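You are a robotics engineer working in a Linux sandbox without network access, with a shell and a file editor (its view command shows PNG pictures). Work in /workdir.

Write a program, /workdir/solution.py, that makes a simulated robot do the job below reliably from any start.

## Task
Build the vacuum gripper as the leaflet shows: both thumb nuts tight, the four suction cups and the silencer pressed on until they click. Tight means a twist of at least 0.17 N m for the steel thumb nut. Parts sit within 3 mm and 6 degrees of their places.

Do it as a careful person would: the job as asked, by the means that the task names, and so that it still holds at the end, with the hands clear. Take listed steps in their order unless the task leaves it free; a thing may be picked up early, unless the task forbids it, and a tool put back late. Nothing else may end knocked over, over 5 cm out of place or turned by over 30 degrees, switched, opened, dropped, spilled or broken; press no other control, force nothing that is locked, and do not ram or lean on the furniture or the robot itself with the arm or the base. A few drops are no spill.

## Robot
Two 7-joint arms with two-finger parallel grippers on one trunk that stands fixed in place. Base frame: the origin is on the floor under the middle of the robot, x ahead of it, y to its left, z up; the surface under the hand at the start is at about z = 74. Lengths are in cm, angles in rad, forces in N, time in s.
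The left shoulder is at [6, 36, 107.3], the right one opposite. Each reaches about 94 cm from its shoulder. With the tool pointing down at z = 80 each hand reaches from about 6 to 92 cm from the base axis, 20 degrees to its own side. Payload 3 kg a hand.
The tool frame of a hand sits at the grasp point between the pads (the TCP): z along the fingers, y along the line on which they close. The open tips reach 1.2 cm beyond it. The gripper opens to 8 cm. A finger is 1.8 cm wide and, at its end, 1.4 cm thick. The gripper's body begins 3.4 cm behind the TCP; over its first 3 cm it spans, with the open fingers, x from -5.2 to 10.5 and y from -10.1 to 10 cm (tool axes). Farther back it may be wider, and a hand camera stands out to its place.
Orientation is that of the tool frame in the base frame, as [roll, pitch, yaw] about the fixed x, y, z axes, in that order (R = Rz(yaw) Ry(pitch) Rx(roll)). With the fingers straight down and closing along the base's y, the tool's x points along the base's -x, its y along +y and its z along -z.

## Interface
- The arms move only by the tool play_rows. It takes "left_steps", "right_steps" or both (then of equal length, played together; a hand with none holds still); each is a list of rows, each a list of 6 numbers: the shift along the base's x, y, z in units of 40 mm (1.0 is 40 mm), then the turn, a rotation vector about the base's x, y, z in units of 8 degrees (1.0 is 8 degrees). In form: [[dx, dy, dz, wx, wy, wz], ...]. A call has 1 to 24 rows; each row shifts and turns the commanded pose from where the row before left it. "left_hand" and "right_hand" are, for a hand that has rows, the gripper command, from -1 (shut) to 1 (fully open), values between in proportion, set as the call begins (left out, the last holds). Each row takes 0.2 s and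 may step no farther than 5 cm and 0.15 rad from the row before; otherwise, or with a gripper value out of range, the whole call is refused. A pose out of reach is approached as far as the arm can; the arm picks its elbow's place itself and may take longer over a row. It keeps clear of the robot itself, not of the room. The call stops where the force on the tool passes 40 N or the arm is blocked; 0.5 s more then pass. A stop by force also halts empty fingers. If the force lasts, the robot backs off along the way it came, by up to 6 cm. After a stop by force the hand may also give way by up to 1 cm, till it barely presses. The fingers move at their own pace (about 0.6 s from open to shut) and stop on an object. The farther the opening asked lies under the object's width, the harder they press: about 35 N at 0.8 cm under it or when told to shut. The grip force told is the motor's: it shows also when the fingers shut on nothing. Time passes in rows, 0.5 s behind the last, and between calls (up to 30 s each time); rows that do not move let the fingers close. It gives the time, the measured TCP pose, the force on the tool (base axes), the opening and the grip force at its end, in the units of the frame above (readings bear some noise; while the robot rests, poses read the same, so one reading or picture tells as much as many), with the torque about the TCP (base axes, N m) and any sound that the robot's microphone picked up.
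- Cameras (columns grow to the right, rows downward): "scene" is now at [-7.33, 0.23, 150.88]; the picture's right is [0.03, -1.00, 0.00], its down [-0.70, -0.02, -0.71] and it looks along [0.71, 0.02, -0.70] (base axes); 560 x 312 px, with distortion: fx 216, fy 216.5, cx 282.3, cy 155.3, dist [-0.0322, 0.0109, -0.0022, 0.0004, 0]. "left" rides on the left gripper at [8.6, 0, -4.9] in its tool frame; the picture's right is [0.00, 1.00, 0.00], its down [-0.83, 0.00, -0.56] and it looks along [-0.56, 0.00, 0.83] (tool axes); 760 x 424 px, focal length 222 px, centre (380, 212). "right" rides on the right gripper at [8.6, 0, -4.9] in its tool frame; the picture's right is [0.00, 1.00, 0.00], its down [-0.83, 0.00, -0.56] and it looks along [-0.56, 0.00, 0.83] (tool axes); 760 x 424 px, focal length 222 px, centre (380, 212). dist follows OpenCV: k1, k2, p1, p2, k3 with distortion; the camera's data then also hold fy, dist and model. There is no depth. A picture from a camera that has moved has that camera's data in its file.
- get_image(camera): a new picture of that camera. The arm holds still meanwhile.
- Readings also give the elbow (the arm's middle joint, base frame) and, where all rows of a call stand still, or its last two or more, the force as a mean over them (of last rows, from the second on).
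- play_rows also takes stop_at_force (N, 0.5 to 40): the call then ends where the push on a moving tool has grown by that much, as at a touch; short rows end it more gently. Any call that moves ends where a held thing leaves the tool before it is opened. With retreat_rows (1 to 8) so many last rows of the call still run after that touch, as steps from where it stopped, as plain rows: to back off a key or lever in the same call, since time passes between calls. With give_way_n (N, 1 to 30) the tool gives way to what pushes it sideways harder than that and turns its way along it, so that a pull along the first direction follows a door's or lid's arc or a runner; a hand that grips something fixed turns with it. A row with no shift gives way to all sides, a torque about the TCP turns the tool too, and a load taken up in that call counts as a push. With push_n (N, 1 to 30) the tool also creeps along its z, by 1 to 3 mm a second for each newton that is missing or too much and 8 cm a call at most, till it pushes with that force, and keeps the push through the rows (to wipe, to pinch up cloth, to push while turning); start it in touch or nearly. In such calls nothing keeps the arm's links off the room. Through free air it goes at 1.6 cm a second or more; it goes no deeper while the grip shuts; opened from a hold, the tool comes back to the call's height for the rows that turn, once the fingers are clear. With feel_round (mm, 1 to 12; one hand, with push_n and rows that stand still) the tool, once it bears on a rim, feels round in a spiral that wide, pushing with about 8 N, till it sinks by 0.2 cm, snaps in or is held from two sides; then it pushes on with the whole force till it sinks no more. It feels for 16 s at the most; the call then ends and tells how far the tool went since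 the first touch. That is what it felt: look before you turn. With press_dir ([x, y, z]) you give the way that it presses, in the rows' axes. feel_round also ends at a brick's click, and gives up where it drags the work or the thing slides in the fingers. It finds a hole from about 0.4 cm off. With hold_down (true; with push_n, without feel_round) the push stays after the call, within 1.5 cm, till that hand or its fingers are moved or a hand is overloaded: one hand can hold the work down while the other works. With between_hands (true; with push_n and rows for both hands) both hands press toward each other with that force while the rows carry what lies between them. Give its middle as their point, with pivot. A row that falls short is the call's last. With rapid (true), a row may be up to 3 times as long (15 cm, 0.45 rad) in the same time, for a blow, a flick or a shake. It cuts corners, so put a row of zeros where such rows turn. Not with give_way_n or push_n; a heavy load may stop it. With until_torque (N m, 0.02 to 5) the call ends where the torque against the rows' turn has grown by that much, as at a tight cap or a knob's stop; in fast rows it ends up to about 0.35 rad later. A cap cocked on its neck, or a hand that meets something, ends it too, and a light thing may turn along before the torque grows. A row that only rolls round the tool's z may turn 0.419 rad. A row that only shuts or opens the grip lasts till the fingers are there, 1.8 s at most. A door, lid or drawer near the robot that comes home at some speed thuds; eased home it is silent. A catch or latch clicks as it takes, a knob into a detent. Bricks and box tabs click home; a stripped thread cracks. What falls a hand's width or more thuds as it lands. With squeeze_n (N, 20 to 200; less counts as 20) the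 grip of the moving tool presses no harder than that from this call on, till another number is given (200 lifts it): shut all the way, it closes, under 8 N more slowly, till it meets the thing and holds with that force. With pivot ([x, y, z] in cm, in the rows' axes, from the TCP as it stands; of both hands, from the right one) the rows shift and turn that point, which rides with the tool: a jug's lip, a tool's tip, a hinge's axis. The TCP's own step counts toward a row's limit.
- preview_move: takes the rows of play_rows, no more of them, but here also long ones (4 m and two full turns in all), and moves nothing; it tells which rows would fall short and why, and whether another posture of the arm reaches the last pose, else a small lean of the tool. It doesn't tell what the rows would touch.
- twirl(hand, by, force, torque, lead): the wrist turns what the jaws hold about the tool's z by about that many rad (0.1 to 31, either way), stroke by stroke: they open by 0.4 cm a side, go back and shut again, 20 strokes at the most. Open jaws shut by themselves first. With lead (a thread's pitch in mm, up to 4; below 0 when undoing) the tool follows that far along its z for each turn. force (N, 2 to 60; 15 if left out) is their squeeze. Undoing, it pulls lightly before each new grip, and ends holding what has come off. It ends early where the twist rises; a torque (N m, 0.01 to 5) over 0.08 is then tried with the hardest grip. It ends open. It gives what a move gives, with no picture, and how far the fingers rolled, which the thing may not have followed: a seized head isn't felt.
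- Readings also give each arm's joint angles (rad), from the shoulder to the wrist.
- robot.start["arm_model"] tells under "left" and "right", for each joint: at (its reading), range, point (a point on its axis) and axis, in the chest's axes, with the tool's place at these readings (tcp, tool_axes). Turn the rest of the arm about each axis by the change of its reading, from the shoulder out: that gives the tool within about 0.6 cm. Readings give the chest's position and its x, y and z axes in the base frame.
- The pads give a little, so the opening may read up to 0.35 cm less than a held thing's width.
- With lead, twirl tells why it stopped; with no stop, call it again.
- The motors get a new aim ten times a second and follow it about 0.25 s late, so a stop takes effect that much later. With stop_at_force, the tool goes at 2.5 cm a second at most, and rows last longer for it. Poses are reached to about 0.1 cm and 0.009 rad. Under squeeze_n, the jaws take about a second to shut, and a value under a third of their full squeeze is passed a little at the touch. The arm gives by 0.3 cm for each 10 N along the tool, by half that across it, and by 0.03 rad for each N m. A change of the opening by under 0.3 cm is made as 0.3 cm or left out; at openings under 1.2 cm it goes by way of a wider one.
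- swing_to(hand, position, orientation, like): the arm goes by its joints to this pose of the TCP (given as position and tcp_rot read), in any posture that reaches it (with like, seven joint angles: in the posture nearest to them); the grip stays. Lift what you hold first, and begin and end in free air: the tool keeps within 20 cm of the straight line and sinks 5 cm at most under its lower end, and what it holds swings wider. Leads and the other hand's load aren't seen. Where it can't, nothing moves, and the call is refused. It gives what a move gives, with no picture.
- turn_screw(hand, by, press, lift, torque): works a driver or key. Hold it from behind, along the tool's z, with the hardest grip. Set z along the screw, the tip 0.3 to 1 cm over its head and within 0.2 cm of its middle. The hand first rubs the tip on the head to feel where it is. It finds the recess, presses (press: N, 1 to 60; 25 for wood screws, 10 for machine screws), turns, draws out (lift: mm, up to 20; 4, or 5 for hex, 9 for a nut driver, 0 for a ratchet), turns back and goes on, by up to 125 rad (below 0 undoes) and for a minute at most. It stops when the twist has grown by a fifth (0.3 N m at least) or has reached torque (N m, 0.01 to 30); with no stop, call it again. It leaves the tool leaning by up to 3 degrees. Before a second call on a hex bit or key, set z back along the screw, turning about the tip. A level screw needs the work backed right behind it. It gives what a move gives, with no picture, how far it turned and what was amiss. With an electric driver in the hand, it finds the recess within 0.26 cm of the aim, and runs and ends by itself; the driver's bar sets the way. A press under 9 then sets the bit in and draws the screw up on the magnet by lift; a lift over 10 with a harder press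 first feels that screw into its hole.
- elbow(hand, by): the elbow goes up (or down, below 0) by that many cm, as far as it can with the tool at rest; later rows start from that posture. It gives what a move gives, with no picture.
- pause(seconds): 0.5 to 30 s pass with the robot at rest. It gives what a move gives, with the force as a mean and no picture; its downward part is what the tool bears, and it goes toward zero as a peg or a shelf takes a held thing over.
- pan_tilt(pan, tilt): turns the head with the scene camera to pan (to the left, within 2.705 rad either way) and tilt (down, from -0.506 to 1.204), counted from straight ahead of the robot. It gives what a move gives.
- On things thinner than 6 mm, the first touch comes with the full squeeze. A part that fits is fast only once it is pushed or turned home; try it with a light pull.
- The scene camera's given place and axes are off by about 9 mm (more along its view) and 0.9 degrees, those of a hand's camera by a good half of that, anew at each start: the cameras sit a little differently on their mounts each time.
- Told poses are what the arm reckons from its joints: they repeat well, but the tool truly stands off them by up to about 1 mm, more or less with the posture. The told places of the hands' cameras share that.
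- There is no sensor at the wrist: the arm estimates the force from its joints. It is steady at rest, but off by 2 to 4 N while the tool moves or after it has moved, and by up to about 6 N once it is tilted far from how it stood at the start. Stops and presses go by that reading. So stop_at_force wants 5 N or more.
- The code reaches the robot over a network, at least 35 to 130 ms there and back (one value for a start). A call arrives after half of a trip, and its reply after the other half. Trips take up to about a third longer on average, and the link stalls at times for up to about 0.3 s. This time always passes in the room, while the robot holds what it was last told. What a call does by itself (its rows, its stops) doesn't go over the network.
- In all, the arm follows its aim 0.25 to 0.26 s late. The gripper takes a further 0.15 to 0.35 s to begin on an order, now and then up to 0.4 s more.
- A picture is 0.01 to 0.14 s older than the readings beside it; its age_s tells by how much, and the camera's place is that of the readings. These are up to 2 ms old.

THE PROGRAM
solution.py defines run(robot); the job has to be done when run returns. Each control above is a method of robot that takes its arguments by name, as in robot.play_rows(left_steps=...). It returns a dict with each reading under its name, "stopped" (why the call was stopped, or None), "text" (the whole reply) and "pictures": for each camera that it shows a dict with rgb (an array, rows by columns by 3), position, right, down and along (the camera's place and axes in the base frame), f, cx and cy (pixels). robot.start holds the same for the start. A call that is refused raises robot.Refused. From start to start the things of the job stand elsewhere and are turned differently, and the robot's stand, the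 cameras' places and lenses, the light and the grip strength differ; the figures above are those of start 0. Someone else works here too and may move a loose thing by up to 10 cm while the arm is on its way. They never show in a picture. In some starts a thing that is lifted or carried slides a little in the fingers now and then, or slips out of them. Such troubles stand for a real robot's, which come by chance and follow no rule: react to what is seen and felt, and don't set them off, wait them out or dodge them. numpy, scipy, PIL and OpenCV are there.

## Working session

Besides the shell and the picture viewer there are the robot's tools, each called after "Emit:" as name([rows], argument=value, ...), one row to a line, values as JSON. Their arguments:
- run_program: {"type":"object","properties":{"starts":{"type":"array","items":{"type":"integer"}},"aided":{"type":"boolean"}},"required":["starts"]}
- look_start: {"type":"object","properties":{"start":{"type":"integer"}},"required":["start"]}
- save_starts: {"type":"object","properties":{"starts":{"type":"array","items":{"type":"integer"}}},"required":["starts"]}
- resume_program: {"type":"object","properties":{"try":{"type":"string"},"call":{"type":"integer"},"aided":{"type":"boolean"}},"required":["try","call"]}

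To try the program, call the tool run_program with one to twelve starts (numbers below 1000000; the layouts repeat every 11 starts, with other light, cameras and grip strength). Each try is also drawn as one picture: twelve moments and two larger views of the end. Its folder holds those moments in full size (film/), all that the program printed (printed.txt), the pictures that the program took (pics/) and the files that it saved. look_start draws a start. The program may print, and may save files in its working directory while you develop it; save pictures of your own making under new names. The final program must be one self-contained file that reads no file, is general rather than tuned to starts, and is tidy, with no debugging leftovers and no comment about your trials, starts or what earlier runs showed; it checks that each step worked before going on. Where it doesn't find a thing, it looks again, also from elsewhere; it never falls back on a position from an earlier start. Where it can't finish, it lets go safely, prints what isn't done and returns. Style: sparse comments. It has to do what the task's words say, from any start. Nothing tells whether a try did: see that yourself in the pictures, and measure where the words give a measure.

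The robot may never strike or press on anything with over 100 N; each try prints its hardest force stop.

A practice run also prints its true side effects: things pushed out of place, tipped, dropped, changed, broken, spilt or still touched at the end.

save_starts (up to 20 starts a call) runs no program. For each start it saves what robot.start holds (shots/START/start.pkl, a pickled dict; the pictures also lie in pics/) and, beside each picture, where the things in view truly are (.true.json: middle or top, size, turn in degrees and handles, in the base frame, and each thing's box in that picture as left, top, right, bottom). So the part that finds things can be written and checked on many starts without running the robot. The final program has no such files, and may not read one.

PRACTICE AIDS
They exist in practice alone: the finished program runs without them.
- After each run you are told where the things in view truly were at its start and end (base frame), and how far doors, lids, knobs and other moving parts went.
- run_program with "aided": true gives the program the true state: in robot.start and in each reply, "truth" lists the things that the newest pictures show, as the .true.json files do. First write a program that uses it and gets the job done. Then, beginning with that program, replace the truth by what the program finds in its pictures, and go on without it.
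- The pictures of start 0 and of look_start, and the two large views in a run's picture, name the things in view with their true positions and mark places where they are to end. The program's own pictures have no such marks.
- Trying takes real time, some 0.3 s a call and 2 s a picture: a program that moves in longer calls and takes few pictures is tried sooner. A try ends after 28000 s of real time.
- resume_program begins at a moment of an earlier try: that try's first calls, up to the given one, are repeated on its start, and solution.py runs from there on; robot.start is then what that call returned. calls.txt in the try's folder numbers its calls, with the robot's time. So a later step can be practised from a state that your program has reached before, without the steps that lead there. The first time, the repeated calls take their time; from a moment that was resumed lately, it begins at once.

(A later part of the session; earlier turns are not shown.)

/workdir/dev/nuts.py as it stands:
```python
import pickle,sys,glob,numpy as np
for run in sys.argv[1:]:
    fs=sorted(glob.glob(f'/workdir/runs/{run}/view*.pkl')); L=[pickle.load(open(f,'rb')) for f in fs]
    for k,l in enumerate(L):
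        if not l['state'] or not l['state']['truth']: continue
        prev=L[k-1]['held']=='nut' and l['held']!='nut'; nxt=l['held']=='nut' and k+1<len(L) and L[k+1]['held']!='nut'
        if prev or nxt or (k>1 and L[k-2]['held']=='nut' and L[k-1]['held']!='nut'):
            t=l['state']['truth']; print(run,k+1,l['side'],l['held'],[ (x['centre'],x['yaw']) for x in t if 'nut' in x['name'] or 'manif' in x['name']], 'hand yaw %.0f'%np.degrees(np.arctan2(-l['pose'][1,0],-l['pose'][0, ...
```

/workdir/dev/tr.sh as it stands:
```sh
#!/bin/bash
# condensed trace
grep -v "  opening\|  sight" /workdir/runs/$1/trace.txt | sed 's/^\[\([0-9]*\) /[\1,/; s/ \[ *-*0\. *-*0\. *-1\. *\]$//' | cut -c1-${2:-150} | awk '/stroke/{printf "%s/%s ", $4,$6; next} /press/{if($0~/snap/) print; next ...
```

```bash
cd /workdir/dev; ./tr.sh 020_start6 170
```

```text
[18,v12 t11] survey [71.22  9.05] 155.82 0.95 lacking {} bar[66.5, 22.6]:0.98 bar[57.3, 28.0]:0.89 ste[66.1, 40.1]:0.91 ste[65.6, 28.4]:0.94 ste[71.2, 27.0]:0.95 ste[56.9
[21,v13 t48] take stem left [56.91 14.73 76.15] seen 0.89 [-0.01 -0.02 -0.  ]
[30,v15 t60]   insert None [-0.02 -0.    0.03] [-0.6, 1.2, 0.8]
[33,v16 t62]   sits True True 0.81 0.53 spin -0.0
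[35,v17 t66] take stem left [71.18 27.03 76.15] seen 0.89 [ 0.   -0.01 -0.  ]
[44,v19 t78]   insert None [-0.01 -0.03 -0.  ] [-1.6, -2.9, -0.5]
[47,v20 t81]   sits True True 0.96 0.62 spin 0.0
[49,v21 t84] take stem left [66.13 40.11 76.15] seen 0.9 [ 0.03 -0.02 -0.  ]
[58,v23 t97]   insert None [ 0.03 -0.02 -0.01] [-1.3, -1.8, 2.0]
[61,v24 t99]   sits True True 0.83 0.62 spin -0.0
[63,v25 t102] take stem left [65.6  28.39 76.15] seen 0.89 [ 0.03 -0.03 -0.  ]
[72,v27 t115]   insert None [ 0.02 -0.03  0.02] [-1.2, 0.3, -1.4]
[75,v28 t117]   sits True True 0.87 0.62 spin 0.0
[77,v29 t120] take bar left [57.31 28.   74.5 ] seen 0.95 [-0.01  0.01 -0.  ]
[80,v29 t127]   text stopped in row 9 (left hand): the held thing left the tool; the commanded pose is now the measured one
[80,v29 t127] TROUBLE the bar slipped out of the fingers
[111,v49 t178] survey [71.23  9.04] 155.83 0.94 lacking {'bar': 1} bar[66.6, 22.6]:0.98 nut[60.6, -19.1]:0.98 nut[88.9, 11.6]:0.92 cup[69.5, -17.8]L:0.96 cup[84.3, 5.8]:0
[114,v50 t212] take bar left [66.58 22.59 74.5 ] seen 0.93 [ 0.03  0.01 -0.  ]
[121,v52 t225]   insert None [ 0.03 -0.03  0.  ] [-1.8, -0.8, -1.5]
[124,v53 t227]   sits True True 0.85 0.94 [ 0.04 -0.04 -0.03] spin -0.0
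[124,v53 t227] TROUBLE no bar was found
[143,v65 t244] survey [71.22  9.02] 155.78 0.91 lacking {} bar[71.3, 17.2]:0.95 nut[60.6, -19.1]:0.96 nut[88.9, 11.6]:0.90 cup[69.5, -17.8]L:0.96 cup[84.3, 5.8]:0.90 cup[
[146,v66 t264] take bar left [71.36 17.23 74.5 ] seen 0.97 [ 0.02 -0.02 -0.  ]
[151,v66 t274] set down None [0.02 0.02 0.  ] [-2.7, -1.0, -1.8] [ 63.13 -10.37  75.51]
[154,v67 t277] take bar left [67.18 -8.81 74.5 ] seen 0.91 [-0.04 -0.03 -0.  ]
[161,v69 t290]   insert None [0.   0.   0.02] [-1.8, -0.1, -0.7]
[164,v70 t292]   sits True True 0.81 0.92 [ 0.01 -0.01 -0.11] spin -0.0
[166,v71 t296] take nut left [ 60.54 -19.17  74.7 ] seen 0.92 [-0.06 -0.02 -0.  ]
[175,v73 t312]   insert None [0.03 0.05 0.01] [-2.6, -0.4, -2.1]
0.83/0.0 1.66/0.0 2.49/0.0 3.33/0.0 4.16/0.0 4.99/0.0 5.82/0.0 5.98/0.0 [217,v73 t405]   felt twist [0.04 0.04] [ 0.21  0.12 -0.06  0.14  0.16  0.32  0.22  0.34  0.17  0.21  0.1   0.04 -0.08  0.14]
6.17/0.22 [220,v74 t406]   sits True True 0.86 0.89 [0.01 0.02 0.01] spin 0.0
[222,v75 t410] take nut left [88.99 11.6  74.7 ] seen 0.92 [ 0.05 -0.   -0.  ] [ 0.58 -0.01 -0.81]
[227,v75 t420] set down None [0.03 0.05 0.01] [-1.9, -1.2, 2.5] [66.77 -8.79 75.72]
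[230,v76 t425] take nut left [67.17 -8.77 74.7 ] seen 0.87 [-0.06 -0.02  0.  ]
[239,v78 t438]   insert STOP [-0.09 -0.05  0.96] [-2.3, 0.3, 0.4]
[240,v78 t440]   leant [-0.06 -0.03  0.57] [-0.9, 0.6, -0.4]
[241,v78 t446]   felt [-0.43 -0.02  0.07] [-2.2, -2.0, -0.5] 
[243,v78 t448]   insert None [-0.32  0.01  0.09] [-3.1, -0.5, -2.3]
0.83/0.0 1.66/0.0 2.49/0.0 3.33/0.0 4.16/0.0 4.99/0.0 5.82/0.0 5.98/0.0 [285,v78 t542]   felt twist [0.07 0.11] [-0.01 -0.08 -0.16 -0.05 -0.02  0.05 -0.11 -0.01  0.03  0.12  0.17  0.18  0.3   0.27]
6.17/0.18 [292,v78 t552]   felt twist [-0.13  0.  ] [0.62 0.48 0.59 0.52]
6.23/0.52 [295,v79 t554] TROUBLE the manifold has shifted
[314,v91 t578] survey [68.39  9.04] -148.35 0.87 lacking {} cup[69.5, -17.8]L:0.95 cup[89.1, 20.0]:0.94 cup[82.2, 17.9]:0.95 cup[84.3, 5.8]:0.91 sil[77.3, 22.6]L:0.94
[317,v92 t596] take cup left [82.13 17.91 75.1 ] seen 0.85 [-0.03 -0.    0.  ]
[324,v94 t612]   insert None [ 0.    0.08 -0.04] [-1.2, 0.7, -1.6]
[329,v94 t617]   text heard: snap
[329,v94 t617]   press 1.85 [73.89  8.99 79.84] [-5.6  2.6 28.4] heard: snap None
[333,v95 t621]   sits True True 0.77 1.0 spin 0.01
[336,v96 t630] take cup right [ 69.52 -17.79  74.96] seen 0.89 [0.05 0.01 0.  ]
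[341,v96 t640] set down None [0.02 0.05 0.  ] [-0.9, 0.8, -1.8] [62.43 -7.95 75.54]
[345,v97 t650] take cup left [62.32 -7.98 74.96] seen 0.89 [-0.09 -0.03  0.  ]
[351,v97 t658] hand over [ 0.   -0.63 -0.78] [-0.    0.63 -0.78] [1. 0. 0.] [54.  0. 95.]
[360,v98 t673] swing left [58.06 54.06 94.99] [-1.47  0.41  1.18  2.17 -0.5   0.87  0.02]
[364,v98 t681] set down STOP [-0.06  0.09  0.12] [-1.3, -0.3, -1.9] [62.4 -8.  76.4]
[367,v99 t684] take cup right [62.36 -7.84 75.1 ] seen 0.83 [0.02 0.07 0.  ]
[374,v101 t697]   insert None [-0.02 -0.08 -0.  ] [-1.0, -0.7, -2.7]
[378,v101 t702]   text heard: snap
[378,v101 t702]   press 1.6 [63.05  9.2  79.87] [-4.2 -3.  20.4] heard: snap None
[382,v102 t705]   sits True True 0.9 1.0 spin 0.0
[385,v103 t714] take cup left [89.14 20.06 75.1 ] seen 0.85 [0.   0.04 0.  ] [ 0.45  0.16 -0.88]
[390,v103 t726] set down None [ 0.01 -0.03 -0.  ] [-0.6, -3.2, -1.1] [62.18 -8.15 75.73]
[393,v104 t730] take cup left [62.42 -8.02 75.1 ] seen 0.9 [0.01 0.01 0.  ]
[400,v106 t747]   insert None [-0.    0.05 -0.03] [-1.6, 1.7, -2.8]
[405,v106 t753]   text heard: snap
[405,v106 t753]   press 2.0 [70.79 13.97 79.78] [-5.5  2.2 26.6] heard: snap None
[409,v107 t756]   sits True True 0.83 1.0 spin 0.01
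[411,v108 t761] take cup left [84.34  5.84 75.1 ] seen 0.86 [0.03 0.09 0.  ] [ 0.47  0.07 -0.88]
[416,v108 t771] set down None [ 0.08  0.02 -0.01] [-0.1, 0.1, 0.4] [62.31 -8.23 75.76]
[419,v109 t775] take cup left [62.45 -8.03 75.1 ] seen 0.88 [-0.03 -0.05  0.  ]
[427,v111 t790]   insert None [ 0.07 -0.02 -0.02] [0.0, -1.5, 0.1]
[430,v111 t794]   text heard: snap
[430,v111 t794]   press 1.2 [66.04  4.14 79.76] [-6.   1.4 18.5] heard: snap None
[434,v112 t797]   sits True True 0.85 1.0 spin -0.0
[436,v113 t801] take silencer left [77.31 22.56 74.75] seen 0.85 [ 0.   -0.02  0.  ]
[442,v113 t810] hand over [ 0.   -0.71 -0.71] [-0.    0.71 -0.71] [1. 0. 0.] [54.  0. 95.]
[457,v116 t838]   insert STOP [ 0.08 -0.04  0.38] [-0.5, 0.9, -2.4]
[458,v116 t839]   leant [ 0.09 -0.04  0.36] [-3.2, -1.1, 2.8]
[459,v116 t856]   felt [ 0.07 -0.1   0.01] [-0.9, 6.7, 3.1] 
[461,v116 t857]   insert None [ 0.09 -0.22 -0.  ] [-0.2, 4.5, 1.4]
[464,v116 t861]   text heard: snap
[464,v116 t861]   press 1.2 [61.57  4.58 77.82] [-4.8 -0.1 15.9] heard: snap None
[468,v117 t865]   sits True True 0.87 1.0 spin 0.01
[499,v137 t920] survey [68.24  9.03] -146.78 0.79 lacking {'stem': 2} 
[499,v137 t920] TROUBLE no stem was found
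[530,v157 t1004] survey [68.23  9.03] -146.8 0.83 lacking {'stem': 2} ste[62.9, 8.8]:0.62
[530,v157 t1004] TROUBLE no way was found to take a stem
[531,v157 t1037] swing left [57.97 54.09 94.96] [-1.5   0.45  1.22  2.17 -0.55  0.89  0.05]
[563,v177 t1093] survey [68.24  9.04] -146.75 0.8 lacking {'stem': 3} 
[563,v177 t1093] TROUBLE no stem was found
```

```bash
cd /workdir/dev; cat > calls.py <<'EOF'
import pickle,sys,numpy as np
def load(run):
    f=open(f'/workdir/runs/{run}/calls.pkl','rb'); out=[]
    while True:
        try: out.append(pickle.load(f))
        except EOFError: return out
if __name__=='__main__':
    run,side,a,b=sys.argv[1],sys.argv[2],int(sys.argv[3]),int(sys.argv[4])
    np.set_printoptions(precision=2,suppress=True,linewidth=250)
    for c in load(run):
        if a<=c['call']<=b:
            g=lambda k:np.array(c[f'{side}_{k}'])
            print(c['call'],round(c['clock'],1),g('position'),g('tcp_rot'),'o',g('opening'),'F',g('ft_force'),'Tz',g('ft_torque')[2],'q',g('joint angles') if len(sys.argv)>5 else '', c['text'].split('clock')[0][:90].replace('\n',' '))
EOF
python calls.py 020_start6 left 238 246; echo; python calls.py 020_start6 left 262 295; python nuts.py 020_start0 020_start2 020_start6 020_start7
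```

```text
238 436.9 [69.95  6.38 80.47] [-3.14  0.    2.87] o 2.41 F [-0.6 -1.5 -1.4] Tz 0.13 q  
239 438.3 [69.95  6.36 79.82] [-3.14  0.    2.87] o 2.41 F [-2.3  0.3  0.4] Tz 0.08 q  
240 439.5 [69.98  6.38 79.43] [-3.14  0.    2.87] o 2.41 F [-0.9  0.6 -0.4] Tz 0.12 q  
241 446.2 [69.61  6.39 78.93] [3.14 0.01 2.87] o 2.4 F [-2.2 -2.  -0.5] Tz 0.09 q  
242 446.9 [69.7   6.4  79.15] [-3.14  0.01  2.87] o 2.4 F [-3.  -0.5 -2. ] Tz -0.08 q  
243 447.9 [69.72  6.42 78.95] [-3.14  0.01  2.87] o 2.4 F [-3.1 -0.5 -2.3] Tz -0.06 q  
244 449.0 [69.72  6.44 78.83] [-3.14  0.01  2.87] o 3.4 F [-2.8 -1.  -2.2] Tz -0.07 q  
245 450.6 [69.73  6.43 78.92] [ 3.14 -0.   -1.74] o 3.4 F [-0.9 -1.6 -2.5] Tz -0.08 q  
246 455.7 [69.7   6.36 78.85] [ 3.14 -0.01 -0.69] o 2.41 F [-1.8 -2.6 -1.4] Tz 0.1 q  

262 505.0 [69.8   6.41 78.4 ] [ 3.14 -0.   -0.69] o 3.41 F [-1.  -0.9 -1. ] Tz 0.07 q  
263 508.4 [69.75  6.44 78.46] [-3.14  0.   -1.74] o 3.41 F [-0.8 -1.4 -1.4] Tz 0.19 q  
264 513.4 [69.65  6.41 78.39] [-3.14  0.   -0.69] o 2.41 F [-2.8 -0.5 -1.2] Tz -0.04 q  
265 514.5 [69.66  6.41 78.39] [-3.14  0.   -0.69] o 3.41 F [-1.9 -0.5 -1.2] Tz 0.0 q  
266 516.5 [69.72  6.42 78.26] [-3.14  0.01  1.8 ] o 3.41 F [-2.2 -1.7  0.2] Tz -0.01 q  
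267 519.5 [69.74  6.37 78.27] [-3.14  0.    0.81] o 2.38 F [-1.  -1.  -2.4] Tz 0.06 q  
268 520.6 [69.74  6.37 78.27] [-3.14  0.    0.81] o 3.37 F [-1.1 -1.  -2.4] Tz 0.09 q  
269 521.4 [69.73  6.51 78.28] [3.14 0.   0.81] o 3.37 F [-0.3 -0.6 -2.3] Tz 0.07 q  
270 523.9 [69.74  6.49 78.29] [-3.14  0.    0.71] o 2.38 F [-2.5  0.2  3.3] Tz 0.1 q  
271 525.1 [69.74  6.49 78.29] [-3.14  0.    0.64] o 2.38 F [-3.7 -0.4  4.4] Tz 0.08 q  
272 526.2 [69.74  6.49 78.29] [-3.14  0.    0.56] o 2.38 F [-3.6 -0.8  3. ] Tz 0.01 q  
273 527.4 [69.75  6.48 78.29] [-3.14  0.    0.47] o 2.38 F [-2.9  0.5  4.3] Tz -0.07 q  
274 528.5 [69.76  6.49 78.28] [3.14 0.   0.39] o 2.36 F [-1.9 -1.8  4.1] Tz 0.04 q  
275 529.7 [69.77  6.48 78.28] [ 3.14 -0.    0.32] o 2.36 F [-1.4  0.8  5.6] Tz 0.07 q  
276 530.9 [69.77  6.48 78.27] [3.14 0.   0.24] o 2.36 F [-0.1 -0.5  2.9] Tz 0.14 q  
277 532.0 [69.76  6.47 78.27] [ 3.14 -0.    0.15] o 2.36 F [-1.1 -2.   5.2] Tz -0.02 q  
278 533.1 [69.76  6.47 78.27] [ 3.14 -0.01  0.08] o 2.35 F [-2.6  0.5  4.7] Tz 0.08 q  
279 534.3 [69.76  6.46 78.27] [ 3.14 -0.   -0.  ] o 2.35 F [-3.8  0.7  2.2] Tz 0.12 q  
280 535.5 [69.81  6.43 78.27] [ 3.14  0.   -0.08] o 2.35 F [-4.3  1.8  6.7] Tz 0.21 q  
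281 536.7 [69.79  6.43 78.27] [-3.14 -0.   -0.16] o 2.35 F [-1.5 -0.8  3.9] Tz 0.26 q  
282 537.8 [69.81  6.42 78.27] [-3.14  0.   -0.24] o 2.36 F [-3.7 -0.4  4.3] Tz 0.27 q  
283 539.0 [69.8   6.42 78.27] [-3.14 -0.01 -0.32] o 2.36 F [-0.4 -0.4  5.3] Tz 0.39 q  
284 540.1 [69.82  6.4  78.27] [ 3.14 -0.   -0.4 ] o 2.39 F [1.  0.1 4.1] Tz 0.36 q  
285 541.7 [69.81  6.4  78.26] [ 3.14 -0.   -0.4 ] o 3.38 F [ 0.   0.3 -1.2] Tz 0.11 q  
286 543.5 [69.67  6.59 77.97] [3.14 0.01 0.79] o 3.32 F [-3.9  1.8 -1.7] Tz -0.13 q  
287 545.9 [69.65  6.52 77.94] [3.14 0.   0.71] o 2.41 F [-3.1  1.5  3.7] Tz 0.39 q  
288 547.0 [69.72  6.54 77.94] [3.14 0.   0.64] o 2.42 F [-1.5  0.8  1.6] Tz 0.56 q  
289 548.2 [69.71  6.42 77.95] [3.13 0.   0.55] o 2.44 F [-0.3  1.6  1.8] Tz 0.42 q  
290 549.4 [69.67  6.44 77.95] [3.13 0.   0.48] o 2.45 F [-2.   2.5  5.1] Tz 0.53 q  
291 550.5 [69.7   6.46 77.94] [3.13 0.   0.39] o 2.46 F [1.7 0.6 2.9] Tz 0.45 q  
292 551.9 [69.69  6.45 77.93] [3.13 0.   0.4 ] o 3.46 F [-0.4  1.3 -1.2] Tz 0.0 q  
293 552.6 [69.7   6.46 77.94] [3.13 0.   0.4 ] o 3.46 F [-0.3  1.2 -1.2] Tz 0.0 q  
294 553.6 [69.65  6.47 81.71] [3.14 0.01 0.38] o 3.46 F [-1.2  0.7 -0.2] Tz -0.1 q  
020_start0 54 left nut [([73.3, 6.5, 76.2], -93.0), ([68.9, -14.6, 74.7], 30.0), ([76.4, 8.1, 79.7], 48.0)] hand yaw -100
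020_start0 55 left None [([73.4, 6.5, 76.2], -95.0), ([68.9, -14.6, 74.7], 30.0), ([76.5, 8.1, 77.5], 28.0)] hand yaw 160
020_start0 56 right None [([73.4, 6.5, 76.2], -95.0), ([68.9, -14.6, 74.7], 30.0), ([76.5, 8.1, 77.5], 28.0)] hand yaw 34
020_start0 58 right nut [([73.4, 6.5, 76.2], -95.0), ([70.7, 8.6, 79.8], 84.0), ([76.5, 8.1, 77.5], 28.0)] hand yaw 89
020_start0 59 right None [([73.5, 6.4, 76.2], -94.0), ([70.7, 8.4, 77.5], 65.0), ([76.5, 8.0, 77.5], 28.0)] hand yaw -54
020_start0 60 right None [([73.5, 6.4, 76.2], -94.0), ([70.7, 8.4, 77.5], 65.0), ([76.5, 8.0, 77.5], 28.0)] hand yaw -70
020_start2 56 right nut [([68.4, -2.4, 76.2], -112.0), ([66.4, 0.4, 79.7], 147.0), ([71.8, -45.6, 74.7], -14.0)] hand yaw 63
020_start2 57 right None [([68.2, -2.4, 76.2], -109.0), ([66.0, 0.3, 77.5], 123.0), ([71.8, -45.6, 74.7], -14.0)] hand yaw -57
020_start2 58 right None [([68.2, -2.4, 76.2], -109.0), ([66.0, 0.3, 77.5], 123.0), ([71.8, -45.6, 74.7], -14.0)] hand yaw -8
020_start2 60 right nut [([68.2, -2.4, 76.2], -109.0), ([66.0, 0.3, 77.5], 123.0), ([71.5, -1.4, 79.7], 73.0)] hand yaw 78
020_start2 61 right None [([67.7, -2.8, 76.2], -113.0), ([65.7, 0.0, 77.5], 119.0), ([71.1, -2.3, 77.5], 42.0)] hand yaw -38
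020_start2 62 right None [([67.7, -2.8, 76.2], -113.0), ([65.7, 0.0, 77.5], 119.0), ([71.1, -2.3, 77.5], 42.0)] hand yaw -8
020_start6 73 left nut [([69.7, 9.9, 76.2], 156.0), ([89.0, 11.7, 74.7], -140.0), ([72.4, 11.7, 79.8], 169.0)] hand yaw -25
020_start6 74 left None [([69.6, 9.9, 76.2], 156.0), ([89.0, 11.7, 74.7], -140.0), ([72.5, 11.8, 77.5], 147.0)] hand yaw 161
020_start6 75 left None [([69.6, 9.9, 76.2], 156.0), ([89.0, 11.7, 74.7], -140.0), ([72.5, 11.8, 77.5], 147.0)] hand yaw 178
020_start6 78 left nut [([69.6, 9.9, 76.2], 156.0), ([70.2, 6.4, 79.6], -134.0), ([72.5, 11.8, 77.5], 147.0)] hand yaw -16
020_start6 79 left None [([66.9, 8.2, 76.2], -148.0), ([70.0, 6.6, 77.5], -126.0), ([67.0, 11.6, 77.5], -157.0)] hand yaw -158
020_start6 80 left None [([66.9, 8.2, 76.2], -148.0), ([70.0, 6.6, 77.5], -126.0), ([67.0, 11.6, 77.5], -157.0)] hand yaw -0
020_start7 55 left nut [([72.1, 6.5, 76.2], -102.0), ([75.3, 7.7, 79.6], 26.0), ([71.9, -34.1, 74.7], -79.0)] hand yaw -101
020_start7 56 left None [([72.1, 6.5, 76.2], -102.0), ([75.3, 7.7, 77.5], 6.0), ([71.9, -34.1, 74.7], -79.0)] hand yaw -169
020_start7 57 right None [([72.1, 6.5, 76.2], -102.0), ([75.3, 7.7, 77.5], 6.0), ([71.9, -34.1, 74.7], -79.0)] hand yaw 2
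020_start7 59 right nut [([72.1, 6.5, 76.2], -102.0), ([75.3, 7.7, 77.5], 6.0), ([69.6, 9.1, 79.7], -2.0)] hand yaw 79
020_start7 60 right None [([71.7, 6.7, 76.2], -103.0), ([74.9, 7.8, 77.5], 5.0), ([69.2, 9.1, 77.5], -35.0)] hand yaw -53
020_start7 61 right None [([71.7, 6.7, 76.2], -103.0), ([74.9, 7.8, 77.5], 5.0), ([69.2, 9.1, 77.5], -35.0)] hand yaw 14
```

```bash
cd /workdir/dev; ./tr.sh 020_start0 170 | grep -v "insert None\|sits True True\|text heard"; ./tr.sh 020_start2 170 | grep -v "insert None\|sits True True\|text heard"
```

```text
[18,v12 t12] survey [73.72  8.18] -93.93 0.96 lacking {} bar[63.2, 35.3]:0.97 bar[82.7, 12.0]:0.94 ste[77.3, 34.5]:0.96 ste[86.2, 2.5]:0.96 ste[92.1, -12.3]:0.97 ste[58.1
[21,v13 t45] take stem left [58.1   8.42 76.15] seen 0.88 [-0.   -0.02 -0.  ]
[35,v17 t64] take stem left [77.28 34.42 76.15] seen 0.88 [-0.01 -0.04 -0.  ]
[42,v19 t76]   insert STOP [-0.01  0.06  0.57] [-1.5, -0.6, -1.0]
[43,v19 t77]   leant [0.01 0.04 0.22] [-0.6, 0.4, 0.4]
[48,v21 t84] take stem left [86.14  2.61 76.15] seen 0.76 [-0.05  0.06 -0.  ] [ 0.44 -0.18 -0.88]
[53,v21 t95] set down None [-0.06 -0.01  0.04] [0.1, 0.7, -0.7] [ 61.74 -12.29  76.58]
[56,v22 t99] take stem left [ 61.97 -12.47  76.15] seen 0.86 [ 0.03 -0.06 -0.  ]
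[65,v24 t113]   insert STOP [0.02 0.01 0.59] [0.1, -0.9, 0.3]
[66,v24 t114]   leant [0.02 0.02 0.23] [0.3, -1.3, 0.5]
[72,v26 t126] take stem right [ 91.98 -12.28  76.15] seen 0.83 [-0.09  0.02  0.  ] [ 0.64  0.17 -0.75]
[77,v26 t137]   text right hand out of reach, approached as far as the arm can: row 1 (row 1: joint 6 at its end (1 is at the shoulder); short by 0.3 cm and 0.0 rad)
[77,v26 t137] set down None [-0.16  0.03  2.44] [-1.1, -2.6, 3.1] [ 61.66 -12.49  76.46]
[77,v26 t137] TROUBLE something lies where the stem was to go
[96,v38 t155] survey [73.72  8.18] -93.96 0.93 lacking {} bar[63.1, 35.3]:0.98 bar[82.7, 12.0]:0.97 nut[68.9, -14.7]:0.98 nut[61.0, -3.9]:0.93 cup[70.6, -29.9]:0.93 cup[7
[100,v38 t183] set down None [-0.04  0.05 -0.03] [-0.1, -3.4, 3.1] [ 61.66 -12.49  76.46]
[103,v39 t188] take stem right [ 62.08 -12.44  76.15] seen 0.9 [ 0.12 -0.09 -0.  ]
[116,v43 t209] take bar left [63.22 35.24 74.5 ] seen 0.96 [ 0.07 -0.03 -0.  ]
[130,v47 t231] take bar left [82.73 12.01 74.5 ] seen 0.96 [0.01 0.02 0.  ] [ 0.03 -0.21 -0.98]
[135,v47 t242] set down None [0.06 0.12 0.03] [1.4, -0.2, -1.1] [68.78 26.59 75.81]
[138,v48 t246] take bar left [66.9  26.04 74.5 ] seen 0.93 [ 0.04 -0.09  0.  ]
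[145,v50 t260]   insert STOP [ 0.03 -0.06  0.9 ] [-0.5, -0.7, -1.6]
[146,v50 t261]   leant [ 0.03 -0.05  0.5 ] [-0.1, -1.0, -1.2]
[147,v50 t268]   felt [-0.28  0.06 -0.05] [-0.4, -0.3, 1.5] 
[154,v52 t276] take nut left [60.99 -3.76 74.7 ] seen 0.92 [ 0.04  0.1  -0.  ]
0.83/0.0 1.66/0.0 2.49/0.0 3.33/0.0 4.16/0.0 4.99/0.0 5.82/0.0 5.98/0.0 [205,v54 t390]   felt twist [ 0.07 -0.05] [0.03 0.01 0.06 0.26 0.26 0.26 0.31 0.2  0.18 0.17 0.09 0.03 0.03 0.11]
[211,v56 t400] take nut right [ 68.89 -14.69  74.7 ] seen 0.92 [ 0.01 -0.   -0.  ]
0.83/0.0 1.66/0.0 2.49/0.0 3.33/0.0 4.16/0.0 4.99/0.0 5.82/0.0 5.98/0.0 [262,v58 t511]   felt twist [0.3  0.17] [-0.08  0.14  0.11  0.26  0.22  0.18 -0.    0.03 -0.15  0.05  0.17  0.29  0.22  0.09]
[267,v60 t523] take cup right [ 70.62 -29.89  75.1 ] seen 0.84 [0.05 0.01 0.  ]
[280,v62 t543]   press 1.6 [70.49  3.98 79.93] [-3.4 -3.  24. ] heard: snap None
[287,v64 t554] take cup left [71.37 20.36 75.1 ] seen 0.86 [ 0.03 -0.01  0.  ]
[299,v66 t577]   press 1.6 [76.95 12.53 79.86] [-5.5  0.5 23.8] heard: snap None
[305,v68 t585] take cup left [64.56 12.13 75.1 ] seen 0.89 [0.05 0.   0.  ]
[318,v70 t604]   press 1.6 [76.35  3.39 79.87] [-3.2  1.  21.6] heard: snap None
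[325,v72 t616] take cup right [ 62.4  -21.57  75.1 ] seen 0.89 [ 0.04 -0.    0.  ]
[330,v72 t626] set down None [-0.07 -0.03  0.04] [0.0, -0.8, 4.5] [ 64.42 -14.02  75.62]
[334,v73 t635] take cup left [ 64.26 -14.05  75.1 ] seen 0.88 [-0.07 -0.03  0.  ]
[346,v75 t657]   press 1.2 [71.06 12.86 79.87] [-4.5  1.2 19.7] heard: snap None
[352,v77 t665] take silencer left [61.69 20.76 74.75] seen 0.78 [-0.03  0.01  0.  ]
[358,v77 t674] hand over [ 0.   -0.71 -0.71] [ 0.    0.71 -0.71] [1. 0. 0.] [54.  0. 95.]
[377,v80 t707]   press 1.2 [73.03  0.02 77.73] [-4.6 -1.9 13.4] heard: snap None
[400,v93 t728] survey [73.64  8.15] -94.35 0.87 lacking {} 
[19,v12 t17] survey [87.07 -3.69] -91.92 0.91 lacking {} bar[69.8, 18.1]:0.96 bar[73.8, -0.5]:0.88 ste[73.5, -8.4]:0.92 ste[77.2, 3.9]:0.87 ste[80.9, 19.1]:0.90 ste[60.7,
[19,v12 t17] haul [-18   4   0] ['bar', 'stem', 'stem', 'silencer']
[22,v13 t53] take bar left [73.7  -0.51 74.5 ] seen 0.81 [-0.06 -0.03 -0.  ]
[27,v13 t64] set down None [ 0.04 -0.05  0.01] [1.4, -0.8, 1.5] [82.05 26.03 75.58]
[28,v13 t65] haul [-18   4   0] ['stem', 'stem', 'silencer']
[31,v14 t75] take stem right [73.54 -8.42 76.15] seen 0.87 [ 0.05 -0.02 -0.  ]
[36,v14 t84] set down None [-0.01  0.01  0.03] [-0.1, 1.0, 1.7] [ 68.82 -29.6   76.55]
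[37,v14 t85] haul [-18   4   0] ['stem', 'silencer']
[40,v15 t96] take stem left [77.18  3.86 76.15] seen 0.8 [-0.04  0.   -0.  ]
[45,v15 t105] set down None [ 0.03 -0.02  0.02] [0.0, -1.1, 0.8] [70.4  25.6  76.55]
[46,v15 t106] haul [-18   4   0] ['silencer']
[48,v16 t112] take silencer left [63.92  6.62 74.75] seen 0.75 [-0.08  0.02 -0.  ]
[53,v16 t122] set down None [-0.02 -0.05  0.01] [1.2, -0.6, 2.4] [ 62.74 -14.73  75.4 ]
[54,v16 t123] haul [-18   4   0] []
[57,v17 t136] take manifold right [86.97 -5.49 76.2 ] seen 0.89 [-0.04 -0.   -0.  ] [ 0.48 -0.06 -0.88]
[80,v29 t168] survey [69.07 -0.75] -111.86 0.93 lacking {} bar[69.8, 18.1]:0.95 bar[82.0, 26.0]:0.91 ste[60.7, 1.6]:0.89 ste[68.7, -29.5]:0.90 ste[80.9, 19.1]:0.91 ste[70
[83,v30 t191] take stem left [60.62  1.55 76.15] seen 0.78 [-0.07 -0.02 -0.  ]
[97,v34 t210] take stem left [70.45 25.56 76.15] seen 0.8 [ 0.   -0.01 -0.  ]
[109,v38 t226] take stem left [80.82 19.08 76.15] seen 0.8 [-0.07 -0.01 -0.  ]
[122,v42 t248] take stem right [ 68.72 -29.54  76.15] seen 0.88 [ 0. -0. -0.]
[130,v44 t261]   insert STOP [ 0.04 -0.05  0.61] [-0.5, 0.9, -1.3]
[131,v44 t262]   leant [ 0.04 -0.05  0.61] [-4.1, -1.1, 5.9]
[132,v44 t265]   felt [-0.   -0.03 -0.  ] [-0.4, 1.5, 1.2] 
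[140,v46 t277] take bar left [69.81 18.13 74.5 ] seen 0.85 [-0.03 -0.   -0.  ]
[153,v50 t298] take bar left [82.01 25.97 74.5 ] seen 0.89 [ 0.03 -0.01 -0.  ]
[167,v54 t327] take nut right [ 57.72 -26.98  74.7 ] seen 0.92 [-0.05 -0.03 -0.  ]
[175,v56 t343]   insert STOP [ 0.01 -0.07  0.84] [-1.4, 0.8, -1.6]
[176,v56 t345]   leant [ 0.02 -0.05  0.47] [-2.7, -1.7, -0.2]
[177,v56 t362]   felt [-0.07 -0.2  -0.02] [6.2, -1.8, 7.8] 
0.83/0.0 1.66/0.0 2.5/0.0 3.33/0.0 4.16/0.0 4.99/0.0 5.82/0.0 5.98/0.0 [221,v56 t461]   felt twist [0.01 0.05] [0.01 0.19 0.11 0.2  0.11 0.11 0.07 0.03 0.08 0.12 0.35 0.12 0.22 0.2 ]
[226,v58 t474] take nut right [ 71.74 -45.58  74.7 ] seen 0.86 [-0.07 -0.18 -0.  ]
[235,v60 t492]   insert STOP [-0.02 -0.09  0.87] [0.1, 0.9, -2.2]
[236,v60 t493]   leant [-0.01 -0.05  0.44] [0.6, -1.1, -1.7]
[237,v60 t510]   felt [-0.4  -0.67 -0.03] [7.2, 1.7, 6.8] 
0.83/0.0 1.66/0.0 2.5/0.0 3.33/0.0 4.16/0.0 4.99/0.0 5.82/0.0 5.98/0.0 [276,v60 t602]   felt twist [-0.07 -0.02] [0.25 0.21 0.14 0.08 0.02 0.19 0.29 0.41 0.36]
[281,v62 t615] take cup right [ 76.34 -45.37  75.1 ] seen 0.8 [-0.03 -0.11  0.  ]
[294,v64 t636]   press 1.6 [69.37 -6.5  79.93] [-7.8 -2.  21.4] heard: snap None
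[300,v66 t643] take cup right [ 58.86 -42.83  75.1 ] seen 0.9 [-0.06 -0.05  0.  ]
[312,v68 t663]   press 1.6 [63.95 -4.27 79.84] [-5.8 -4.2 25.7] heard: snap None
[318,v70 t670] take cup right [ 72.17 -13.23  75.1 ] seen 0.84 [0.01 0.02 0.  ]
[330,v72 t693]   press 1.2 [72.97  2.06 79.89] [-4.7 -1.6 14. ] heard: snap None
[336,v74 t701] take cup right [ 86.43 -16.7   75.1 ] seen 0.84 [-0.02 -0.04  0.  ] [ 0.34 -0.01 -0.94]
[341,v74 t713] set down None [-0.03 -0.11 -0.  ] [0.5, 0.3, 0.2] [62.64 15.51 75.75]
[344,v75 t718] take cup right [62.78 15.59 75.1 ] seen 0.89 [0.01 0.11 0.  ]
[356,v77 t743]   press 1.2 [67.6   4.23 79.88] [-3.5 -3.1 17. ] heard: snap None
[362,v79 t752] take silencer right [ 62.44 -15.11  74.75] seen 0.77 [0.02 0.05 0.  ]
[368,v79 t762] hand over [ 0.    0.71 -0.71] [ 0.   -0.71 -0.71] [-1.  0. -0.] [54.  0. 95.]
[384,v82 t789]   insert STOP [ 0.02 -0.08  0.25] [0.4, 0.6, 0.9]
[388,v82 t794]   press 1.6 [65.11 -8.75 77.66] [-0.6  1.  13.3] heard: snap None
[411,v95 t816] survey [68.27 -1.13] -113.36 0.85 lacking {} 
```

```bash
cd /workdir/dev; export OMP_NUM_THREADS=1; python - <<'EOF'
import pickle,glob,numpy as np
from calls import load
from scipy.spatial.transform import Rotation
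np.set_printoptions(precision=2,suppress=True,linewidth=200)
st=pickle.load(open(sorted(glob.glob('/workdir/shots/0/start.pkl'))[0],'rb'))
m=st['arm_model']['right']
for k in m: print(k,np.array(m[k]).tolist())
P=np.array(m['point']); L1=np.linalg.norm(P[3]-P[1]); L2=np.linalg.norm(P[4]-P[3]); print(L1,L2)
rows=[]
for run in ['020_start0','020_start2','020_start6','020_start7']:
  for c in load(run):
    for s,o in (('left',1),('right',-1)):
        if c[f'{s}_position'] is None: continue
        R=Rotation.from_euler('xyz',c[f'{s}_tcp_rot']).as_matrix(); p=np.array(c[f'{s}_position']); z=R[:,2]
        S=np.array([6,36*o,107.3]); hand=np.array(m['tcp'])-P[4]; z0=np.array(m['tool_axes'])[2]; drop=hand@z0; off=np.linalg.norm(hand-drop*z0)
        fl=p-drop*z; u=fl-S; u=u-z*(u@z); u/=np.linalg.norm(u); W=fl-off*u
        d=np.linalg.norm(W-S); e=(W-S)/d
        a=np.arccos(np.clip((L2**2+d*d-L1**2)/(2*L2*d),-1,1))
        ang=np.arccos(e@z)
        q=c[f'{s}_joint angles']
        rows.append((ang-a,q[5],ang,a,q[2]*o,p[2]))
rows=np.unique(np.round(rows,2),axis=0)
lo=rows[rows[:,0]<0.55]
print(lo[::max(1,len(lo)//40)])
print(np.polyfit(rows[:,0],rows[:,1],1), rows[:,1].min(), rows[:,1].max())
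EOF
python calls.py 020_start0 right 72 77 q;  python calls.py 020_start0 right 97 100 q
```

```text
at [0.16528, -0.11886, 0.09966, 2.17416, 0.01326, 1.08542, 0.25813]
range [[-2.86234, 2.86234], [-1.72788, 1.72788], [-2.86234, 2.86234], [0.10472, 3.03687], [-2.86234, 2.86234], [-0.57596, 3.12414], [-3.64774, 2.07694]]
point [[6.0, -36.0, 0.0], [6.0, -36.0, 0.0], [2.31, -36.62, 31.38], [10.21, -34.46, 32.35], [46.75, -24.71, 21.74], [46.75, -24.71, 21.74], [55.26, -22.46, 11.04]]
axis [[0.0, 0.0, 1.0], [-0.1646, 0.9864, 0.0], [-0.1169, -0.0195, 0.993], [-0.2612, 0.9652, -0.0118], [0.8553, 0.2258, -0.4664], [-0.2553, 0.9669, -0.0001], [0.0002, 0.0, -1.0]]
slides [False, False, False, False, False, False, False]
tcp [55.26, -22.46, 1.04]
tool_axes [[-1.0, -0.0001, -0.0002], [-0.0001, 1.0, 0.0], [0.0002, 0.0, -1.0]]
32.65912123741238 39.278571766295165
[[-0.4   0.34  0.38  0.78 -0.41 76.43]
 [-0.36 -0.57  0.44  0.8   0.33 78.9 ]
 [-0.29 -0.57  0.53  0.81  0.82 83.14]
 [-0.18  0.12  0.57  0.75 -0.   75.84]
 [-0.07 -0.    0.73  0.79  0.21 83.81]
 [ 0.28  0.36  0.83  0.55  0.35 76.62]
 [ 0.32  0.55  0.83  0.51  0.37 75.73]
 [ 0.34  0.57  0.87  0.52  0.39 78.29]
 [ 0.38  0.49  0.99  0.61 -0.27 78.1 ]
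 [ 0.39  0.6   0.93  0.54  0.43 82.45]
 [ 0.4   1.19  1.21  0.81 -0.58 94.97]
 [ 0.41  1.19  1.22  0.8  -0.58 94.98]
 [ 0.45  0.24  1.25  0.8  -1.28 95.04]
 [ 0.45  0.28  1.21  0.77  0.12 93.04]
 [ 0.45  0.29  1.22  0.77 -0.18 92.94]
 [ 0.46  0.24  1.25  0.8  -1.28 95.01]
 [ 0.46  0.25  1.22  0.76  0.29 93.  ]
 [ 0.46  0.25  1.22  0.76  0.4  92.98]
 [ 0.46  0.25  1.26  0.8  -1.28 95.  ]
 [ 0.46  0.26  1.22  0.76  0.16 93.03]
 [ 0.46  0.26  1.23  0.76  0.18 93.03]
 [ 0.46  0.27  1.22  0.76  0.01 92.97]
 [ 0.46  0.27  1.23  0.76  0.02 93.02]
 [ 0.46  0.28  1.22  0.76 -0.03 93.02]
 [ 0.46  0.28  1.22  0.76  0.04 93.05]
 [ 0.46  0.28  1.22  0.76  0.1  93.  ]
 [ 0.46  0.28  1.23  0.76 -0.01 93.02]
 [ 0.46  0.3   1.22  0.76 -0.23 93.05]
 [ 0.46  0.32  1.22  0.76 -0.32 93.02]
 [ 0.46  0.35  1.23  0.76 -0.45 93.03]
 [ 0.46  0.37  1.23  0.76  0.53 93.08]
 [ 0.46  0.39  1.22  0.76  0.63 93.03]
 [ 0.46  0.44  1.22  0.76  0.76 92.96]
 [ 0.46  0.52  1.26  0.8   0.74 95.03]
 [ 0.46  1.09  1.28  0.82  0.83 95.05]
 [ 0.46  1.1   1.28  0.82  0.82 95.01]
 [ 0.47  0.27  1.23  0.76 -0.06 93.01]
 [ 0.47  0.31  1.23  0.76  0.23 93.01]
 [ 0.47  0.38  1.26  0.8   1.1  95.08]
 [ 0.47  0.38  1.26  0.8   1.11 95.09]
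 [ 0.47  0.43  1.23  0.76  0.7  92.96]
 [ 0.48  0.36  0.55  0.07 -0.47 76.46]
 [ 0.5   0.48  0.71  0.21  0.48 75.72]
 [ 0.51  0.52  0.79  0.28  0.51 82.17]
 [ 0.51  0.64  1.32  0.81 -0.5  96.81]
 [ 0.51  0.65  1.32  0.81 -0.5  96.79]
 [ 0.52  0.35  1.31  0.79  0.27 75.44]
 [ 0.52  0.38  1.31  0.79  1.3  94.98]
 [ 0.52  0.39  1.31  0.79  1.3  95.01]
 [ 0.52  0.57  1.33  0.81 -0.92 96.84]
 [ 0.52  0.65  1.33  0.81 -0.5  96.82]
 [ 0.52  0.66  1.33  0.81  0.48 96.82]
 [ 0.52  0.7   1.33  0.81 -0.23 96.73]
 [ 0.53  0.66  1.33  0.81  0.48 96.74]
 [ 0.53  0.66  1.34  0.81  0.48 96.73]
 [ 0.53  0.71  1.34  0.81 -0.23 96.71]
 [ 0.53  0.71  1.34  0.81 -0.23 96.73]
 [ 0.54  0.44  1.35  0.8  -1.08 96.17]
 [ 0.54  0.63  0.99  0.45 -0.68 75.64]]
[0.82 0.04] -0.57 1.43
73 129.5 [ 91.64 -12.35  76.46] [-3.14 -0.72  0.26] o 2.22 F [ 1.3 -1.2  1.1] Tz 0.46 q [ 0.11  1.62  0.47  0.52 -0.74  0.36 -2.88] 
74 130.7 [ 91.63 -12.36  76.44] [-3.14 -0.72  0.26] o 1.08 F [ 0.5 -1.7  2.7] Tz 0.39 q [ 0.11  1.61  0.47  0.52 -0.74  0.36 -2.88] 
75 134.5 [ 61.81 -12.48  83.14] [ 3.14 -0.72  0.27] o 1.08 F [ 1.4 -0.8  3.2] Tz 0.31 q [ 1.09  0.79 -0.82  2.29 -0.57 -0.57 -2.15] 
76 136.5 [ 61.48 -12.42  78.9 ] [ 3.14 -0.72  0.27] o 1.08 F [-1.2 -0.7  3.2] Tz 0.26 q [ 0.72  0.74 -0.3   2.3  -0.02 -0.57 -2.83] 
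77 137.3 [ 61.5  -12.46  78.9 ] [ 3.14 -0.72  0.27] o 1.08 F [-1.1 -2.6  3.1] Tz 0.38 q [ 0.74  0.75 -0.33  2.3  -0.04 -0.57 -2.79] 
97 177.8 [ 75.98 -18.1   92.97] [ 3.14 -0.15 -0.14] o 1.09 F [-1.2 -0.9  0.7] Tz 0.03 q [-0.22  0.71  0.6   1.57 -0.57  0.89 -2.42] 
98 180.3 [ 61.67 -12.5   83.14] [-3.14 -0.72  0.27] o 1.09 F [ 0.7 -3.1  3. ] Tz 0.43 q [-0.05  0.56  0.38  2.05 -2.4   0.22 -0.85] 
99 181.3 [ 61.66 -12.5   79.01] [-3.14 -0.72  0.27] o 1.09 F [-0.6 -0.4  3.8] Tz 0.32 q [-0.07  0.67  0.41  2.02 -2.49  0.29 -0.8 ] 
100 183.3 [ 61.62 -12.44  76.43] [ 3.14 -0.72  0.26] o 1.09 F [-0.1 -3.4  3.1] Tz 0.41 q [-0.07  0.73  0.41  2.   -2.53  0.34 -0.78] 
```

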